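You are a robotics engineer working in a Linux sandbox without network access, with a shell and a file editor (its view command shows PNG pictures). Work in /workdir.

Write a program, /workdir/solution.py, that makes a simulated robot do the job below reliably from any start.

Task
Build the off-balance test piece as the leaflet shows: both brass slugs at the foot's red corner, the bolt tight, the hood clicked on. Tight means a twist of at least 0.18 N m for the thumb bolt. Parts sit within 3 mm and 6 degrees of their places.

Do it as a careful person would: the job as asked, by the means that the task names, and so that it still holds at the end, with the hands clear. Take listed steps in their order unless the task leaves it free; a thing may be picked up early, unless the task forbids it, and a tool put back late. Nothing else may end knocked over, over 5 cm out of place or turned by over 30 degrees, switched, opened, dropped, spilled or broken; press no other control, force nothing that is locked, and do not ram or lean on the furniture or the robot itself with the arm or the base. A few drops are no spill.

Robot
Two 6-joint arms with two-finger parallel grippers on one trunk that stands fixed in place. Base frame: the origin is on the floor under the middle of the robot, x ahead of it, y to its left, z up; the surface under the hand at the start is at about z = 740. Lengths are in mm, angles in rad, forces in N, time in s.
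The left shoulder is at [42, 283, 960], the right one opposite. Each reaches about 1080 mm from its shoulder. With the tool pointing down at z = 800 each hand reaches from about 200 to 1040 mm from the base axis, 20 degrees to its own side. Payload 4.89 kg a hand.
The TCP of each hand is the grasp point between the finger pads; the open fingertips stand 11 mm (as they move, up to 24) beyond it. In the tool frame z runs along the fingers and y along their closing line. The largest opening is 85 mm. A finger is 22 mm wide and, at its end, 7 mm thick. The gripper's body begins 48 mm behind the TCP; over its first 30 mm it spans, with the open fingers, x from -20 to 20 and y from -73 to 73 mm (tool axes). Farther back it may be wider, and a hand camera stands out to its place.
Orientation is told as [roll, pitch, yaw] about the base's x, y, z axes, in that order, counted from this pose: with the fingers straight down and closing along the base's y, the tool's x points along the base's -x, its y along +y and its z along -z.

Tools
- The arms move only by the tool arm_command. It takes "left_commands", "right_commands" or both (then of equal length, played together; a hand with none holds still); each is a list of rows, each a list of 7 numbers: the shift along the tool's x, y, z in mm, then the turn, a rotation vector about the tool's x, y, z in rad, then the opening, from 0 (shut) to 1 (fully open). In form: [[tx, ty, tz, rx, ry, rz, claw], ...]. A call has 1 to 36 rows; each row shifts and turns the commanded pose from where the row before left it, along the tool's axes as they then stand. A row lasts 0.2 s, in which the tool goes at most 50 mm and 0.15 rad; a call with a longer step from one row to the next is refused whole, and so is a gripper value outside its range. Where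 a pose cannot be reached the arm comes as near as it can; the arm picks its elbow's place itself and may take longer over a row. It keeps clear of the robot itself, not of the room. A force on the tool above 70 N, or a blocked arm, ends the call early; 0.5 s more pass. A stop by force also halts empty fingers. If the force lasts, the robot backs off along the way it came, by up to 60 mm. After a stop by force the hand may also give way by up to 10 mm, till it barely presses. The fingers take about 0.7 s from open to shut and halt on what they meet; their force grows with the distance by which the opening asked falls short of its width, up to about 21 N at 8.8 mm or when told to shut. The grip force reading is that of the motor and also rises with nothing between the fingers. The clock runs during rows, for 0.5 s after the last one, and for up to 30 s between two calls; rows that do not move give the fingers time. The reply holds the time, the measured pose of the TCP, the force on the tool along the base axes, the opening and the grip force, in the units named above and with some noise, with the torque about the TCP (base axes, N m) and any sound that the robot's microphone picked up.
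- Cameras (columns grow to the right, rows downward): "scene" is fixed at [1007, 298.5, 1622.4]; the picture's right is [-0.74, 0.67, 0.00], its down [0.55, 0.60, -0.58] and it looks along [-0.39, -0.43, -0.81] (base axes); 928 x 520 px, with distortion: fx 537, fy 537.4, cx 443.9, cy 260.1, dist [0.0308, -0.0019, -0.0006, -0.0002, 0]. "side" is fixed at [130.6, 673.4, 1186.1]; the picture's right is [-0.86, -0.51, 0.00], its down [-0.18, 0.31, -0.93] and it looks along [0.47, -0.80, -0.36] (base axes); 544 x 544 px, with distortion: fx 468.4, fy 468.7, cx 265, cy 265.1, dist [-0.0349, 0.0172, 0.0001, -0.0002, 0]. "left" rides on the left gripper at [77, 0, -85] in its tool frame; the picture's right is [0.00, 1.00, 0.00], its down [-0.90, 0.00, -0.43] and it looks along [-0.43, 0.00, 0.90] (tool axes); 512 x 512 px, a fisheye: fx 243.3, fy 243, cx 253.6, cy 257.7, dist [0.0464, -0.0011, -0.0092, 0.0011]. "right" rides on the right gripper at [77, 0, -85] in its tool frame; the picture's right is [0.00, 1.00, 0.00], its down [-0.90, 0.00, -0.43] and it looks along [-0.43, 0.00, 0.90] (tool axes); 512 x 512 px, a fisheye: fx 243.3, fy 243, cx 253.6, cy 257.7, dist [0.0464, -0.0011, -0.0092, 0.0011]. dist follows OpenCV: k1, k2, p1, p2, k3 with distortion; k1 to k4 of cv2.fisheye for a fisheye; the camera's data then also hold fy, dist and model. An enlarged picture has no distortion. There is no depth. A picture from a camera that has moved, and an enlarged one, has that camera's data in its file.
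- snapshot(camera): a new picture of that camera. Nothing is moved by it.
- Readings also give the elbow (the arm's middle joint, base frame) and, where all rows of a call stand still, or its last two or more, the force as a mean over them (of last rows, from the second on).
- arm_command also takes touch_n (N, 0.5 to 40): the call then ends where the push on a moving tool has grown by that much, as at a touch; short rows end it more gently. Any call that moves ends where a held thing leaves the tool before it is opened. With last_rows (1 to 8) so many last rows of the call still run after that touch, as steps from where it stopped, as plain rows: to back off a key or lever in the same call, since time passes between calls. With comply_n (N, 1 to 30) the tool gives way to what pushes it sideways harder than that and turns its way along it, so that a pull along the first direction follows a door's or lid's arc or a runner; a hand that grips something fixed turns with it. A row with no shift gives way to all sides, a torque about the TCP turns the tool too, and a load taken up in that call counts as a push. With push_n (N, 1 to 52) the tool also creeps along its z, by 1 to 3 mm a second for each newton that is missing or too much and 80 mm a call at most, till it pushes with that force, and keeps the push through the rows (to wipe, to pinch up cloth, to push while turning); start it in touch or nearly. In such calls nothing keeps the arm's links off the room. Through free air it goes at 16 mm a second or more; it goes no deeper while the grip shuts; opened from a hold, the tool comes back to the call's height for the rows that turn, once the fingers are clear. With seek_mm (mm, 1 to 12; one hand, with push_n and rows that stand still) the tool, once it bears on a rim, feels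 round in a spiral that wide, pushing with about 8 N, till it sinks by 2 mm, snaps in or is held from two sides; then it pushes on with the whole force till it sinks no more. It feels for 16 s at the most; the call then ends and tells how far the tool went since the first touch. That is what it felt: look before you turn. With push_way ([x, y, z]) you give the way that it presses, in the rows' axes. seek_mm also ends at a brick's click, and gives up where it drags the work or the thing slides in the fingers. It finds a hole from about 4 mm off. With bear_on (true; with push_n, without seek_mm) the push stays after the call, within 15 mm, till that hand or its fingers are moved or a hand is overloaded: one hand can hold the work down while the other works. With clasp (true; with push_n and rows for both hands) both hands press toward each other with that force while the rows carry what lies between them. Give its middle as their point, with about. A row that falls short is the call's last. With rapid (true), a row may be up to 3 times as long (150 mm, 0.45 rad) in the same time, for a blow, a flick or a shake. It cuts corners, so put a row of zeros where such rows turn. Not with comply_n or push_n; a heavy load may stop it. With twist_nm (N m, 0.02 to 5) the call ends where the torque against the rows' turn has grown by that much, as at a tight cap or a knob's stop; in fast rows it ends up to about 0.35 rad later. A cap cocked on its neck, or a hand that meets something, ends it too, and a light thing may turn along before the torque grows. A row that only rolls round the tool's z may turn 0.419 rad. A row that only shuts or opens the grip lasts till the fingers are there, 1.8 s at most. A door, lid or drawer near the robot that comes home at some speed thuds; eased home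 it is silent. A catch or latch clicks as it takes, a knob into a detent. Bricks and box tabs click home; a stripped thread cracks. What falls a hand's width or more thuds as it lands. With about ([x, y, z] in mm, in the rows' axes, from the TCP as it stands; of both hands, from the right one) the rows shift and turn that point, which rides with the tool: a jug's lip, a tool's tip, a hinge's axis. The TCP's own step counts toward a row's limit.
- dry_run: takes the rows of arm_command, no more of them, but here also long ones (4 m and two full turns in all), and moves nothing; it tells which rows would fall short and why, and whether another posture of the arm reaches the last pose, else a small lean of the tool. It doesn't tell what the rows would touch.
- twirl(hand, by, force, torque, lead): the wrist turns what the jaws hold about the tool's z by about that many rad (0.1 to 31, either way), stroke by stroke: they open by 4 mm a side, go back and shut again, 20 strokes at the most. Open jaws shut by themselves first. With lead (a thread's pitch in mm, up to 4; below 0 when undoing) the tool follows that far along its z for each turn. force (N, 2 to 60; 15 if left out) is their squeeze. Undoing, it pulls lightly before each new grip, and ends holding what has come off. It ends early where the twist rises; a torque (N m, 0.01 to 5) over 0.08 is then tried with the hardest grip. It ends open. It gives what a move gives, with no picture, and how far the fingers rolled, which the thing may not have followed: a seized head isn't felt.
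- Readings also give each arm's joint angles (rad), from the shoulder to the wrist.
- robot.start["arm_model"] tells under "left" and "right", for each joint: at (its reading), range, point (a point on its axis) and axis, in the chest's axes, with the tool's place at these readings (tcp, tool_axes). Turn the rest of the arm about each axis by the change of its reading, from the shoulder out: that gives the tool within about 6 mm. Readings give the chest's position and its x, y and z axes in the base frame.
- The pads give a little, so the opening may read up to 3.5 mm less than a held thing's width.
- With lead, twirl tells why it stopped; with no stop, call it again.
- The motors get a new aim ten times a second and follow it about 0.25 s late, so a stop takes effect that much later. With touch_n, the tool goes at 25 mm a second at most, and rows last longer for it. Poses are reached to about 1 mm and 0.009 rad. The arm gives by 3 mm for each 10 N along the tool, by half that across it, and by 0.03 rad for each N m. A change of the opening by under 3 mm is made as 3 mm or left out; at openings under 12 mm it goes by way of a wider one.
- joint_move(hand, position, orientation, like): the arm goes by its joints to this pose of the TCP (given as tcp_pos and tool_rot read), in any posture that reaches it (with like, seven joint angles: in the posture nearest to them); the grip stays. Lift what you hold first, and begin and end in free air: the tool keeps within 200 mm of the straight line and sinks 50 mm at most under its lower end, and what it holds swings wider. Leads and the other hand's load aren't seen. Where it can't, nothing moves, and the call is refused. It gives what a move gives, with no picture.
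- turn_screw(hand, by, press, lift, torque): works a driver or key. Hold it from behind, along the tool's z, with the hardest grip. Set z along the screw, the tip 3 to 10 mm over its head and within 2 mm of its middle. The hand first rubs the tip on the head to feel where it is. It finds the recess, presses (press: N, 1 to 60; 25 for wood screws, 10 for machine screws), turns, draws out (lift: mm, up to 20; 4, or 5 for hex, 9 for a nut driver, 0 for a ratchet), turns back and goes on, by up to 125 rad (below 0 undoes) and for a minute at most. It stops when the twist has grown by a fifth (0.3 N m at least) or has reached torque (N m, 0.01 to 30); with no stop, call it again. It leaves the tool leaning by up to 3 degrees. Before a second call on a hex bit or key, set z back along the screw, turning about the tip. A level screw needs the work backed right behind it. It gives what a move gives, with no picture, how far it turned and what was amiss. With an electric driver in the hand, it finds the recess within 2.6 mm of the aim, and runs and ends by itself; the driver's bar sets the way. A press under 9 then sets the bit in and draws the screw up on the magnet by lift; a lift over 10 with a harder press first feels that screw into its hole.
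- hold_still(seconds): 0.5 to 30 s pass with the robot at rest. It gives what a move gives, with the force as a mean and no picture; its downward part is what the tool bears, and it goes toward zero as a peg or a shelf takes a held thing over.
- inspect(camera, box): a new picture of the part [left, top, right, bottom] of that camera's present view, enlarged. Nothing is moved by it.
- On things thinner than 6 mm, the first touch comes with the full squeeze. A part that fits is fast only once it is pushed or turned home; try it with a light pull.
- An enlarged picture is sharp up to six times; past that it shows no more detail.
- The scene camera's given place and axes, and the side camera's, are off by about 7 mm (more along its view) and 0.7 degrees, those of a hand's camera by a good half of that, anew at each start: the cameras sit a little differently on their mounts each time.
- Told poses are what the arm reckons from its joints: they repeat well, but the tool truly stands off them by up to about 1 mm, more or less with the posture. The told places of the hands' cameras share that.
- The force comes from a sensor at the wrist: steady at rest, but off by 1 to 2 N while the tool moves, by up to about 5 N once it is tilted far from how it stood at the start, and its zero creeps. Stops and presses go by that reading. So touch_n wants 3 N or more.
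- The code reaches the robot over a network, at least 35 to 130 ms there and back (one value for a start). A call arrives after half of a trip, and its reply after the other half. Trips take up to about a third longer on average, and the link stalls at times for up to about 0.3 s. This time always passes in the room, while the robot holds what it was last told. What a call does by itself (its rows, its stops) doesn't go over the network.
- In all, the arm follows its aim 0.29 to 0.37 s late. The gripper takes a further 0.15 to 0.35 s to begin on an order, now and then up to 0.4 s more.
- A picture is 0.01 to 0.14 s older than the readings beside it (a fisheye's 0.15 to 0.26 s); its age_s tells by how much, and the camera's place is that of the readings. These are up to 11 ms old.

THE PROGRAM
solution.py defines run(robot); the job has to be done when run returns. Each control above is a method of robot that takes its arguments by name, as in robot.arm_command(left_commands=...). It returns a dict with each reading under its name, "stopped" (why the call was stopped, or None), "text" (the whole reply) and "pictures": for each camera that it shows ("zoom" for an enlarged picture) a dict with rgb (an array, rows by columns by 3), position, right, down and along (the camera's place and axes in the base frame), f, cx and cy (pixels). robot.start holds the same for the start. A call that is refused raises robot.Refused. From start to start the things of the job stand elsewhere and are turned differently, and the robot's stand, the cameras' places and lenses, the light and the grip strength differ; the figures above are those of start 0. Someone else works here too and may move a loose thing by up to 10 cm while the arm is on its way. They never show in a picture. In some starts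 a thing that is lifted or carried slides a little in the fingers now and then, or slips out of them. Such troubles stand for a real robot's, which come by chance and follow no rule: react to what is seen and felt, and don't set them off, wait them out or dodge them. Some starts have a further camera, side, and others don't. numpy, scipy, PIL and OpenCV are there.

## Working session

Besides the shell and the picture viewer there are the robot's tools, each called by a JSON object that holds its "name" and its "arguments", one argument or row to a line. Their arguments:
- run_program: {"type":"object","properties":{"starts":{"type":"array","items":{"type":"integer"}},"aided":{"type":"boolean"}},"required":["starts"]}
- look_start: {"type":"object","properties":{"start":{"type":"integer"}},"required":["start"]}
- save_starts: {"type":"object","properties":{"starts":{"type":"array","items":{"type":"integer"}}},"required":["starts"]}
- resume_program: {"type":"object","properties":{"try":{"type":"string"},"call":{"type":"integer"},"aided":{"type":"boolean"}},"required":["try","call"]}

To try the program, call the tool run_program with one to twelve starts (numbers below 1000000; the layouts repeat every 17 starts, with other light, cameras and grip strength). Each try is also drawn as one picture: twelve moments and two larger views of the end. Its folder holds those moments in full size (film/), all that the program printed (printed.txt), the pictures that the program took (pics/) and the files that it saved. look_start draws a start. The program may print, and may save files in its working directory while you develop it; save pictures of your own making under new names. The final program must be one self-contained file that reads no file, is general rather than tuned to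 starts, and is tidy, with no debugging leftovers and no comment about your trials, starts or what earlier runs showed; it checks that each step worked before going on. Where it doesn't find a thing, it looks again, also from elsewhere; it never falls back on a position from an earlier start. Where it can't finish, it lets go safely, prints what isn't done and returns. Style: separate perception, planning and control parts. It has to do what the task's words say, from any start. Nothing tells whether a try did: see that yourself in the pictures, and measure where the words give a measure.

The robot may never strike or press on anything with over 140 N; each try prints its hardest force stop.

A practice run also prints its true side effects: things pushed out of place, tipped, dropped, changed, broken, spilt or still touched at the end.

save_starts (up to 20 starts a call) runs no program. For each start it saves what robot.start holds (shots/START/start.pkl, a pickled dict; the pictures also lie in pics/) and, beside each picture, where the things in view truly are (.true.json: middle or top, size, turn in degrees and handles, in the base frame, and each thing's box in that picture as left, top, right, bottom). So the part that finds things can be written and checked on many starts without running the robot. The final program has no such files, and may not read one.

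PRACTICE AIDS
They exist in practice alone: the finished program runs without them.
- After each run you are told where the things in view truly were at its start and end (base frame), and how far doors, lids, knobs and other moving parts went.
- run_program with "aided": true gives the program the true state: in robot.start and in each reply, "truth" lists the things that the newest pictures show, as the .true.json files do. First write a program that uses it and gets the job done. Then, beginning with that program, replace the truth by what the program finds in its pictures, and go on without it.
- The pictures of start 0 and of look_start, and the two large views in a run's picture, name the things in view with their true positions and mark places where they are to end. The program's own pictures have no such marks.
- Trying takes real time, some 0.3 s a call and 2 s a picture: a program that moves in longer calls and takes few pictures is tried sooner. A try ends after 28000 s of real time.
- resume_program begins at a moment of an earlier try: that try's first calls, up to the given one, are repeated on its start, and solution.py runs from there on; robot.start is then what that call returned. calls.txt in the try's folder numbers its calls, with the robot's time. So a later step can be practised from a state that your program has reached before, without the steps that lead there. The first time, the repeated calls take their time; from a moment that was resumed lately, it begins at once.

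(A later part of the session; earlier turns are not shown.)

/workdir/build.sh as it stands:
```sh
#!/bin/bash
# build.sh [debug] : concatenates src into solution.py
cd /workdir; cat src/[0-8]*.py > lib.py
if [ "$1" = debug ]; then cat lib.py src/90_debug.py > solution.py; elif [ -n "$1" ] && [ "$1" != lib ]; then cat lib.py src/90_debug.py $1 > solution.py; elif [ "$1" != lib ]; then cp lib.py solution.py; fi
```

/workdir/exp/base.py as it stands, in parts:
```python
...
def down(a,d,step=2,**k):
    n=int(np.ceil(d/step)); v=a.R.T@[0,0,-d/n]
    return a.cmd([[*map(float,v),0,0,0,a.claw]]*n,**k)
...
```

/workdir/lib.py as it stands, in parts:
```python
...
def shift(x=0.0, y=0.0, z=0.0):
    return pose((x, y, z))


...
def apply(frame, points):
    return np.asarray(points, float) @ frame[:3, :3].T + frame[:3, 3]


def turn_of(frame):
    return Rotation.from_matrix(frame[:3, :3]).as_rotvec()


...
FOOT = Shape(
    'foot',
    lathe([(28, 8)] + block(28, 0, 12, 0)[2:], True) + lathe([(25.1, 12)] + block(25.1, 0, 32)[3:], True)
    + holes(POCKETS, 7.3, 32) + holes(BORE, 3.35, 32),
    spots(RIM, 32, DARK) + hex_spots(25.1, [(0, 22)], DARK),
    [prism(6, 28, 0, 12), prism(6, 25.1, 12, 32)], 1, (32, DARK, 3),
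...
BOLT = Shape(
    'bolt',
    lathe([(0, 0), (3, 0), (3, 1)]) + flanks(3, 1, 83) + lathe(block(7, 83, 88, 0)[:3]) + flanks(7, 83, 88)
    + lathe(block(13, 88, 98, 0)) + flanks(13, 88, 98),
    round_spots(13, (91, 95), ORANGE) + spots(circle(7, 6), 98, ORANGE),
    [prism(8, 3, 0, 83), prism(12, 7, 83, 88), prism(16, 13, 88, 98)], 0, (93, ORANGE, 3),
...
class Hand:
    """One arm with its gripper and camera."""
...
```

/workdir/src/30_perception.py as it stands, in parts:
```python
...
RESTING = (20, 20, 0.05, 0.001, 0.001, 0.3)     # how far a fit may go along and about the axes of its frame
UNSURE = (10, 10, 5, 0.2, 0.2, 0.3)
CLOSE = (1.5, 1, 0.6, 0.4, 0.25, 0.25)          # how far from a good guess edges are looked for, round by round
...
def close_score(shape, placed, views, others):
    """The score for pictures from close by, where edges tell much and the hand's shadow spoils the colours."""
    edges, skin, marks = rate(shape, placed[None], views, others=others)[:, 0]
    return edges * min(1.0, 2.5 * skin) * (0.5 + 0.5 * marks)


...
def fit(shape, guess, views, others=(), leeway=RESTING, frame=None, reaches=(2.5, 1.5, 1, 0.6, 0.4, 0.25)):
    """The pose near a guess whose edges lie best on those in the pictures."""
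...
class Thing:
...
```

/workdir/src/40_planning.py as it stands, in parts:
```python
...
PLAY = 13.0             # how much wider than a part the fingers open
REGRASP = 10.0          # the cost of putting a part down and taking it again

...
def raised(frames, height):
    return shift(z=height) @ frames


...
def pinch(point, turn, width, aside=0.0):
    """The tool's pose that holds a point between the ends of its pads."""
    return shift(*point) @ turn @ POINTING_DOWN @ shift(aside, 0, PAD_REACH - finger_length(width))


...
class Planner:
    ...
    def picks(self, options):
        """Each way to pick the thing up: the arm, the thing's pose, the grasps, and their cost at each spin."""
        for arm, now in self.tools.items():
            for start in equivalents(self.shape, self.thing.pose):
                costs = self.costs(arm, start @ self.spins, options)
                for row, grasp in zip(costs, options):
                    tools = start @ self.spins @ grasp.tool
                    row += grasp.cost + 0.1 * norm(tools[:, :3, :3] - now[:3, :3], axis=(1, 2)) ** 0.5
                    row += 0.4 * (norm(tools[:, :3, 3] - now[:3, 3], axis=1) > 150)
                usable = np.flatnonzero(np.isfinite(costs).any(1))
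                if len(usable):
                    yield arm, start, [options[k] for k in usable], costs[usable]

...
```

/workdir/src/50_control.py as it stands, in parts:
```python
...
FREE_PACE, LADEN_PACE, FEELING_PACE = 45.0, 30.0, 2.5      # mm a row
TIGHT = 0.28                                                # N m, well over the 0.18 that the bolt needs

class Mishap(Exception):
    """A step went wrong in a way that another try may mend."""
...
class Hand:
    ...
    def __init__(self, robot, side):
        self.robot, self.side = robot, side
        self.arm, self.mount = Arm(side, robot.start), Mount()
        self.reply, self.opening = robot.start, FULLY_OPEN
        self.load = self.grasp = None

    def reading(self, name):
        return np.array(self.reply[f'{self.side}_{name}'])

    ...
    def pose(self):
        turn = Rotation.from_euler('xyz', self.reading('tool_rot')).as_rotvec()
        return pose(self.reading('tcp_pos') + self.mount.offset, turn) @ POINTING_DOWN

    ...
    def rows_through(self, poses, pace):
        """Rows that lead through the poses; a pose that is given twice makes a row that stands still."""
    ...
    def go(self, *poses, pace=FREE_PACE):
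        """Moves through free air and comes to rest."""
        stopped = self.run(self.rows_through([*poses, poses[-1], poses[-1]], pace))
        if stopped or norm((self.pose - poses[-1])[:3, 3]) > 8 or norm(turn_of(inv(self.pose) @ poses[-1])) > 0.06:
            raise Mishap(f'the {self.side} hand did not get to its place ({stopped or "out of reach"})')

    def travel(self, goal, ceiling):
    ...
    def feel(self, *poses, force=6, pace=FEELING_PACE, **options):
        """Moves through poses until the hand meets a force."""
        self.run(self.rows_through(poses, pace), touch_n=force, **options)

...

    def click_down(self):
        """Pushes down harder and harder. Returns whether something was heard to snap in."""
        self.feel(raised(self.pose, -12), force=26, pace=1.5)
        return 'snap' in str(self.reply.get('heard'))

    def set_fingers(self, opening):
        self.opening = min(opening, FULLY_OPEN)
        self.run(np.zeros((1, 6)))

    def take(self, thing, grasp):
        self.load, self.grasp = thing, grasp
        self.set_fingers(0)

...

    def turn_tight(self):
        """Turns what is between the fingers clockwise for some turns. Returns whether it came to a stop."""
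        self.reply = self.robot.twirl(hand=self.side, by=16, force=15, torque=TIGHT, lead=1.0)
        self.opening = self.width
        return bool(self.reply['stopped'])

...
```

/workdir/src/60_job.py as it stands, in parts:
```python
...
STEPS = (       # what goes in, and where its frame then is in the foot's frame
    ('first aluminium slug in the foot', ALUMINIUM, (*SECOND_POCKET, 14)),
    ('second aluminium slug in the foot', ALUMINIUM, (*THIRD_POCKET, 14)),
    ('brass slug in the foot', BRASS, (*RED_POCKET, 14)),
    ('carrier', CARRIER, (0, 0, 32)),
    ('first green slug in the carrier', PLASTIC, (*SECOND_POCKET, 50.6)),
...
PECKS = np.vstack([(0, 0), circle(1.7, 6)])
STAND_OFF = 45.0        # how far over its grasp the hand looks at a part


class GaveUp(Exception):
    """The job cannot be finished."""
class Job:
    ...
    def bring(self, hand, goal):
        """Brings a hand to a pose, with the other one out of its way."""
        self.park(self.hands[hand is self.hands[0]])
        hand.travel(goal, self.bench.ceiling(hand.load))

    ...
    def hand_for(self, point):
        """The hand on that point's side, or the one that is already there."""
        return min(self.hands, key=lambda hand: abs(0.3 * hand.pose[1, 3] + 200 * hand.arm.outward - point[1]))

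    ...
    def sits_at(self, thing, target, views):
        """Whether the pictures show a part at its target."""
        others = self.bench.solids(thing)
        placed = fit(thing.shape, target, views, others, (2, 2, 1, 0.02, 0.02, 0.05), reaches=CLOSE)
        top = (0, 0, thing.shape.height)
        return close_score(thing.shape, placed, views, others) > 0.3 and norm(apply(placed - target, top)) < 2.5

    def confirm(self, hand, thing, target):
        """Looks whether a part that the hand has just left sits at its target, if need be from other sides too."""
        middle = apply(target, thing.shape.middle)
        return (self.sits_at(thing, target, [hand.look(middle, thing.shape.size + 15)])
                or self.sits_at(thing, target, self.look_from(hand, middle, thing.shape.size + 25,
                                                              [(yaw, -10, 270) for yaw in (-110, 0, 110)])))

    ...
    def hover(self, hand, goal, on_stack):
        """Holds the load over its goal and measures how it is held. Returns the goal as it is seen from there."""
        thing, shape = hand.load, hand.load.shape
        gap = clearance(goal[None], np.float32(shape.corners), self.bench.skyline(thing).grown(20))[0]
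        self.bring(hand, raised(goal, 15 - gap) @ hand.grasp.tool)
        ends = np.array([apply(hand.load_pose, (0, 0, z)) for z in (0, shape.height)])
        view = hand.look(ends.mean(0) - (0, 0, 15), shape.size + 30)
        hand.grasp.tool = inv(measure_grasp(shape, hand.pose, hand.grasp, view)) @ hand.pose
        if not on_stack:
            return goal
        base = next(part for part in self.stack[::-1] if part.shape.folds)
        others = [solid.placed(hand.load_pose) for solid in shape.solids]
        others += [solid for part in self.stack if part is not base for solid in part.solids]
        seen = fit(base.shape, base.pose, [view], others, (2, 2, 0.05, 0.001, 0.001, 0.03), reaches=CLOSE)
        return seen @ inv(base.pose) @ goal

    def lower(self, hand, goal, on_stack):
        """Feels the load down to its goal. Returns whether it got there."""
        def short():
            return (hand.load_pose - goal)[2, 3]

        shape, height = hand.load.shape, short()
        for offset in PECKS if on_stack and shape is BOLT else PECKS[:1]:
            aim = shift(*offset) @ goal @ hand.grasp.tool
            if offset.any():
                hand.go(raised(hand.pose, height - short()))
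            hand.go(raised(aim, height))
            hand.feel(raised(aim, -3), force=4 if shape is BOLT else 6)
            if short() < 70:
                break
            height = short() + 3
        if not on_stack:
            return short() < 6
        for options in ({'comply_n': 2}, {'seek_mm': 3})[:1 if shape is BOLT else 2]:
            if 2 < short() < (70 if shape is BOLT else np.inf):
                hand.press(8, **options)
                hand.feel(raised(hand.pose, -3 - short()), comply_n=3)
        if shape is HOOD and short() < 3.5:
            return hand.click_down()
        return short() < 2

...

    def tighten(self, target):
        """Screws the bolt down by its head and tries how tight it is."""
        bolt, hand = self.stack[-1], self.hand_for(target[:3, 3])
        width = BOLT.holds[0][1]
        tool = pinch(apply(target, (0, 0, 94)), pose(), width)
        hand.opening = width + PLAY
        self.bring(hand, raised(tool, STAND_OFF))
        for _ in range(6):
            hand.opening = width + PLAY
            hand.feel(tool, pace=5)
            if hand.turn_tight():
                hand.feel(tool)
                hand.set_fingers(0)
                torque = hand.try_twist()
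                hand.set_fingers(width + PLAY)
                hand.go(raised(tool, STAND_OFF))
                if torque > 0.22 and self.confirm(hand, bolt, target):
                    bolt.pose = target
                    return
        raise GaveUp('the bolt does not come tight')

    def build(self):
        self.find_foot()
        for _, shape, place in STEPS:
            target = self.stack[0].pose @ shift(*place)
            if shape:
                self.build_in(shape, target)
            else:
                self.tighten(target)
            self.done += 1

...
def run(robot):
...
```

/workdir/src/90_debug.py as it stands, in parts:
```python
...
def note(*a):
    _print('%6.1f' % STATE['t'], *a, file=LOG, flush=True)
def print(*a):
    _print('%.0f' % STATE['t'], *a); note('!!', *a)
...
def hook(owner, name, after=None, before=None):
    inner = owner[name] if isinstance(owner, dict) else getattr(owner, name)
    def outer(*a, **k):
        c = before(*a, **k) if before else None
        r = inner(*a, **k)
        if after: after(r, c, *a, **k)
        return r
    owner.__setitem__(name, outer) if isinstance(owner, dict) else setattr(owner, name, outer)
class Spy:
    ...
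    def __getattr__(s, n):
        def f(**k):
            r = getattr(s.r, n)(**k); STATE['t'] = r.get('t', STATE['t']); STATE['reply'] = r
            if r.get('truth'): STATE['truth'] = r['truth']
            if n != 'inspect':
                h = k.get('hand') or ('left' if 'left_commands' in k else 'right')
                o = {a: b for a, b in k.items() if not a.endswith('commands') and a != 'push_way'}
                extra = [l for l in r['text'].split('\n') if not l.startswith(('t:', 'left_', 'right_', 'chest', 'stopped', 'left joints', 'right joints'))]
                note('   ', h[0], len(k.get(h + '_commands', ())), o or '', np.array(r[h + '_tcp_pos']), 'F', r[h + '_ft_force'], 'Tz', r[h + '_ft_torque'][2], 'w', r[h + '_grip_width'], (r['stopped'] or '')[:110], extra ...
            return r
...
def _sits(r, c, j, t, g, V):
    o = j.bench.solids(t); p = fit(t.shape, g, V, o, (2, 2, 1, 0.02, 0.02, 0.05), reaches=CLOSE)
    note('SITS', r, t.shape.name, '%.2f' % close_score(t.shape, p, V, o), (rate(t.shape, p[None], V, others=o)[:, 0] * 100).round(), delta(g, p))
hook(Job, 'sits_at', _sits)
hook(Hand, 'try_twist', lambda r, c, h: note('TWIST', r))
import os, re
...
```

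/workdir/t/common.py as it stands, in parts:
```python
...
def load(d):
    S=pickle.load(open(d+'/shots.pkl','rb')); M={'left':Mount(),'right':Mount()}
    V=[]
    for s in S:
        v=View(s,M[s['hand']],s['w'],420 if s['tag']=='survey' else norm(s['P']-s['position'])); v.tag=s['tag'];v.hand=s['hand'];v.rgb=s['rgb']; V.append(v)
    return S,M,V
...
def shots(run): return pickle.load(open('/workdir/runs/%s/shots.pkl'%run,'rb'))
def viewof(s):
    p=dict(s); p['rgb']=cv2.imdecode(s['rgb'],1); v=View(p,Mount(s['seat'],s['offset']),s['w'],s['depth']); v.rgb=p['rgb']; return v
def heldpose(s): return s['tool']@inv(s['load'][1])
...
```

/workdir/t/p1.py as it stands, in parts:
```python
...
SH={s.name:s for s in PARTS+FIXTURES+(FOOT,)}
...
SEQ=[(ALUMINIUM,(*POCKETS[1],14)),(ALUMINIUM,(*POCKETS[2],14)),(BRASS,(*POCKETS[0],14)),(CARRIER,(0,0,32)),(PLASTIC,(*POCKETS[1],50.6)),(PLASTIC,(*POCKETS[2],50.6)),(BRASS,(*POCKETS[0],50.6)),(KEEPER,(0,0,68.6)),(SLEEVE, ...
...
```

View /workdir/pics/m.png

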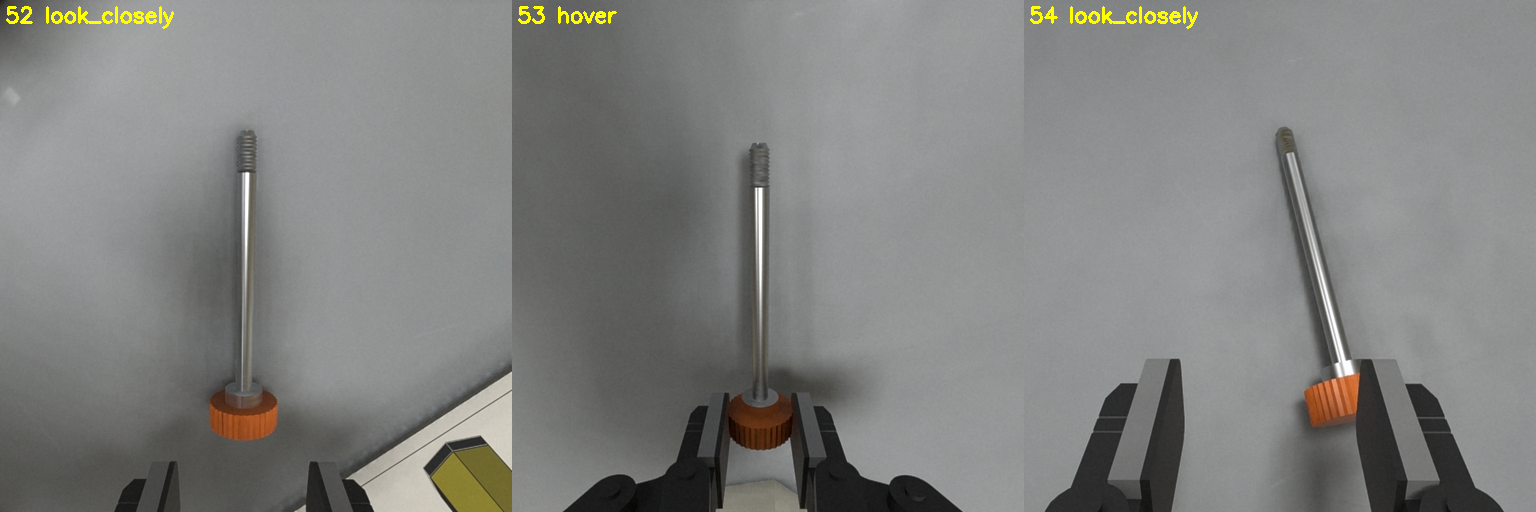

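```bash
cd /workdir && python - <<'EOF'
def sub(p,a,b,n=1):
    s=open(p).read(); assert s.count(a)>=1,(p,a); assert n==0 or s.count(a)==n,(p,a,s.count(a)); open(p,'w').write(s.replace(a,b))
C,J,P,V='src/50_control.py','src/60_job.py','src/40_planning.py','src/30_perception.py'
sub(C,"""        self.load = self.grasp = None
""","""        self.load = self.grasp = None
        self.heard = ''         # the sounds since the load was taken
""")
sub(C,"""**options)
            if self.load and (abs""","""**options)
            self.heard += str(self.reply.get('heard', ''))
            if self.load and (abs""")
sub(C,'''        stopped = self.run(self.rows_through([*poses, poses[-1], poses[-1]], pace))
        if stopped or norm((self.pose - poses[-1])[:3, 3]) > 8 or norm(turn_of(inv(self.pose) @ poses[-1])) > 0.06:
            raise Mishap(f'the {self.side} hand did not get to its place ({stopped or "out of reach"})')
''','''        goal = poses[-1]
        for way in (poses, [goal]):
            stopped = self.run(self.rows_through([*way, goal, goal], pace))
            if stopped:
                break
            if norm((self.pose - goal)[:3, 3]) < 6 and norm(turn_of(inv(self.pose) @ goal)) < 0.06:
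                return
        raise Mishap(f'the {self.side} hand did not get to its place ({stopped or "out of reach"})')
''')
sub(C,'''    def click_down(self):
        """Pushes down harder and harder. Returns whether something was heard to snap in."""
        self.feel(raised(self.pose, -12), force=26, pace=1.5)
        return 'snap' in str(self.reply.get('heard'))
''','''    def click_down(self, unladen):
        """Pushes the load down firmly. Returns whether it was heard to snap in, or else holds against a light pull.

        `unladen` is the upward force that the wrist reads in free air."""
        self.feel(raised(self.pose, -18), force=25, pace=1.5)
        if 'snap' in self.heard:
            return True
        self.go(raised(self.pose, 4))
        pull = unladen - self.reading('ft_force')[2]
        self.feel(raised(self.pose, -8))
        return pull > 2.2
''')
sub(C,"self.load, self.grasp = thing, grasp\n","self.load, self.grasp, self.heard = thing, grasp, ''\n")
s=open(C).read(); s=s[:s.index("    def turn_tight(self):")]+'''    def twirl(self):
        """Turns what is between the fingers clockwise for some turns. Returns whether it came to a stop."""
        self.reply = self.robot.twirl(hand=self.side, by=16, force=15, torque=TORQUES[0], lead=1.0)
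        self.opening = self.width
        return bool(self.reply['stopped'])

    def twist(self, torque):
        """Turns what is between the fingers a little clockwise. Returns whether it met that torque."""
        self.set_fingers(0)
        self.run(np.zeros((2, 6)))
        return 'torque' in str(self.run([(0, 0, 0, 0, 0, 0.02)] * 25, twist_nm=torque))
'''
s=s.replace("TIGHT = 0.28                                                # N m, well over the 0.18 that the bolt needs",
"TORQUES = (0.29, 0.26, 0.23)        # N m, all well over the 0.18 that the bolt needs; a weak grip slips at the first")
open(C,'w').write(s)
s=open(J).read(); a=s.index("    def tighten(self"); b=s.index("    def build(self):")
s=s[:a]+'''    def tighten(self, target):
        """Screws the bolt down by its head, measures how tight it is and looks whether it is down."""
        def straddle():
            hand.set_fingers(width + PLAY)
            hand.feel(tool, pace=5)
            return hand

        bolt, hand, width = self.stack[-1], self.hand_for(target[:3, 3]), BOLT.holds[0][1]
        tool = pinch(apply(target, (0, 0, 94)), pose(), width)
        for _ in range(3):
            self.bring(hand, raised(tool, STAND_OFF))
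            tight = (any(straddle().twirl() for _ in range(4))
                     and any(straddle().twist(torque) for torque in TORQUES))
            hand.set_fingers(width + PLAY)
            hand.go(raised(hand.pose, STAND_OFF))
            if tight and self.confirm(hand, bolt, target):
                bolt.pose = target
                return
        raise GaveUp('the bolt does not come tight')

'''+s[b:]
open(J,'w').write(s)
sub(J,"(2, 2, 0.05, 0.001, 0.001, 0.03), reaches=CLOSE)","(2, 2, 0.05, 0.001, 0.001, 0.3), reaches=(2, 1.5) + CLOSE)")
sub(J,"""        shape, height = hand.load.shape, short()
""","""        shape, height, unladen = hand.load.shape, short(), hand.reading('ft_force')[2]
""")
sub(J,"return hand.click_down()","return hand.click_down(unladen)")
sub(P,"""                    row += grasp.cost + 0.1 * norm(tools[:, :3, :3] - now[:3, :3], axis=(1, 2)) ** 0.5
                    row += 0.4 * (norm(tools[:, :3, 3] - now[:3, 3], axis=1) > 150)
""","""                    turn = norm(tools[:, :3, :3] - now[:3, :3], axis=(1, 2))
                    way = norm(raised(tools, STAND_OFF)[:, :3, 3] - now[:3, 3], axis=1)
                    row += grasp.cost + 0.1 * turn ** 0.5 + 0.4 * (way > 150) + 4 * ((way > 10) | (turn > 0.2))
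""")
sub(P,"REGRASP = 10.0 ","STAND_OFF = 45.0        # how far over its grasp the hand looks at a part\nREGRASP = 10.0 ")
sub(J,"STAND_OFF = 45.0        # how far over its grasp the hand looks at a part\n","")
sub('src/90_debug.py',"hook(Hand, 'try_twist', lambda r, c, h: note('TWIST', r))","hook(Hand, 'twist', lambda r, c, h, t: note('TWIST', t, r, 'grip', h.reading('gripper_force')))")
sub('src/90_debug.py',"(r['stopped'] or '')[:110]","(r['stopped'] or '').replace('the force on the tool changed by as much as was asked', 'TOUCH').replace('stopped in row', 'row').replace('hand): ', '').split('; the commanded')[0][:110]")
EOF
./build.sh debug; cd t; cat > h4.py <<'EOF'
from common import *
import collections; R=collections.defaultdict(list)
from p1 import SEQ
for n in (35,36,37,38,40,63):
    S=shots('011_start%d'%n); k=0
    for i,s in enumerate(S):
        if s['tag']!='confirm' or k>=12: continue
        th=[Thing(SH[a],p,l) for a,p,l in s['things']]; foot=[t for t in th if t.shape is FOOT][0]
        name,sh,at=STEPS[k]; k+=1; sh=sh or BOLT
        if S[i-1]['tag']=='hover': g=heldpose(S[i-1]); 
        tg=foot.pose@shift(*at); v=viewof(s)
        others=[x for t in th if not t.loose and t.shape is not BOLT for x in t.solids]
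        row=[]
        for lee,re in (((2,2,1,.02,.02,.05),CLOSE),((3,3,5,.05,.05,.3),(2.5,2,1.5)+CLOSE)):
          for dz in (0,-3,-5,-10):
            t=raised(tg,dz); p=fit(sh,t,[v],others,lee,reaches=re); row+=[close_score(sh,p,[v],others),norm(apply(p-t,(0,0,sh.height)))]
        R[name].append(row)
for k,r in R.items():
    r=np.array(r); print(k); print('  min',r.min(0)); print('  max',r.max(0))
EOF
OMP_NUM_THREADS=1 python h4.py
```

```text
first aluminium slug in the foot
  min [0.68 0.46 0.66 0.74 0.36 1.12 0.22 0.35 0.68 0.47 0.67 1.86 0.67 2.56 0.65 5.55]
  max [0.71 0.94 0.7  2.15 0.69 2.5  0.29 0.97 0.71 0.94 0.71 2.93 0.71 4.41 0.69 6.8 ]
second aluminium slug in the foot
  min [0.69 0.23 0.66 0.79 0.64 1.54 0.25 0.47 0.68 0.3  0.68 1.97 0.68 2.91 0.39 1.62]
  max [0.73 0.81 0.72 2.02 0.71 2.72 0.34 0.77 0.73 0.77 0.73 2.67 0.73 4.19 0.71 6.77]
brass slug in the foot
  min [ 0.64  0.41  0.62  0.91  0.43  1.25 -0.02  0.27  0.64  0.51  0.63  1.63  0.63  2.86  0.04  1.12]
  max [0.7  0.98 0.72 1.87 0.71 2.2  0.17 1.16 0.7  1.03 0.7  2.44 0.72 3.73 0.7  5.8 ]
carrier
  min [0.65 0.33 0.47 1.74 0.36 0.98 0.05 0.1  0.65 0.37 0.66 3.25 0.65 5.22 0.09 2.33]
  max [0.69 0.82 0.67 2.21 0.54 1.82 0.17 1.14 0.69 0.85 0.69 3.46 0.69 5.44 0.35 4.41]
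first green slug in the carrier
  min [0.64 0.04 0.62 1.4  0.35 0.35 0.13 0.29 0.64 0.09 0.64 2.43 0.63 3.68 0.16 0.31]
  max [0.7  1.24 0.69 1.87 0.67 2.38 0.18 1.41 0.7  1.25 0.7  2.99 0.7  4.4  0.67 6.33]
second green slug in the carrier
  min [0.65 0.44 0.62 1.17 0.4  1.1  0.24 0.87 0.65 0.45 0.65 2.13 0.63 3.46 0.31 1.77]
  max [0.68 1.28 0.67 2.37 0.65 2.19 0.33 1.75 0.68 1.29 0.68 3.13 0.68 4.61 0.38 2.85]
brass slug in the carrier
  min [0.62 0.23 0.4  0.92 0.24 0.18 0.06 0.14 0.62 0.23 0.62 2.14 0.62 3.13 0.13 1.05]
  max [0.71 1.64 0.71 2.02 0.63 2.62 0.17 1.25 0.71 1.6  0.71 3.39 0.71 4.84 0.62 5.96]
keeper
  min [0.64 0.49 0.61 1.11 0.35 0.97 0.07 1.08 0.64 0.5  0.64 2.85 0.64 4.81 0.09 1.75]
  max [0.69 1.16 0.66 1.84 0.47 1.77 0.24 1.57 0.69 1.22 0.69 3.47 0.69 5.37 0.46 5.25]
sleeve
  min [0.74 0.13 0.56 0.33 0.5  0.84 0.39 0.28 0.74 0.13 0.74 2.98 0.58 1.64 0.47 2.23]
  max [0.79 0.96 0.64 1.07 0.58 1.81 0.42 1.06 0.78 0.96 0.78 3.45 0.76 5.4  0.55 5.99]
end plate
  min [0.58 0.19 0.44 1.32 0.25 0.36 0.07 0.49 0.58 0.23 0.58 3.17 0.58 5.14 0.09 1.75]
  max [ 0.59  0.98  0.55  1.89  0.38  1.62  0.15  1.02  0.59  0.99  0.59  3.47  0.59  5.39  0.59 10.26]
bolt in its hole
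  min [0.47 0.25 0.06 0.07 0.02 0.2  0.17 0.17 0.47 0.27 0.47 2.57 0.1  0.93 0.17 0.27]
  max [0.5  0.63 0.14 0.5  0.09 0.44 0.2  0.48 0.49 0.89 0.49 3.04 0.49 4.44 0.2  0.52]
bolt tight
  min [0.73 0.18 0.74 1.07 0.34 0.63 0.38 0.17 0.73 1.27 0.74 1.1  0.74 2.46 0.38 0.28]
  max [0.75 0.66 0.77 1.66 0.75 2.07 0.4  0.64 0.77 1.5  0.77 1.93 0.77 3.43 0.41 0.85]
```

```bash
cd /workdir && sed -i 's/placed = fit(thing.shape, target, views, others, (2, 2, 1, 0.02, 0.02, 0.05), reaches=CLOSE)/placed = fit(thing.shape, target, views, others, SEATED, reaches=(2.5, 2) + CLOSE)/' src/60_job.py && sed -i 's/^UNSURE = (10, 10, 5, 0.2, 0.2, 0.3)/SEATED = (3, 3, 5, 0.05, 0.05, 0.3)\nUNSURE = (10, 10, 5, 0.2, 0.2, 0.3)/' src/30_perception.py && sed -i 's/p = fit(t.shape, g, V, o, (2, 2, 1, 0.02, 0.02, 0.05), reaches=CLOSE)/p = fit(t.shape, g, V, o, SEATED, reaches=(2.5, 2) + CLOSE)/' src/90_debug.py && ./build.sh debug && python -c "import ast;ast.parse(open('solution.py').read())"
```

```text
(no output)
```

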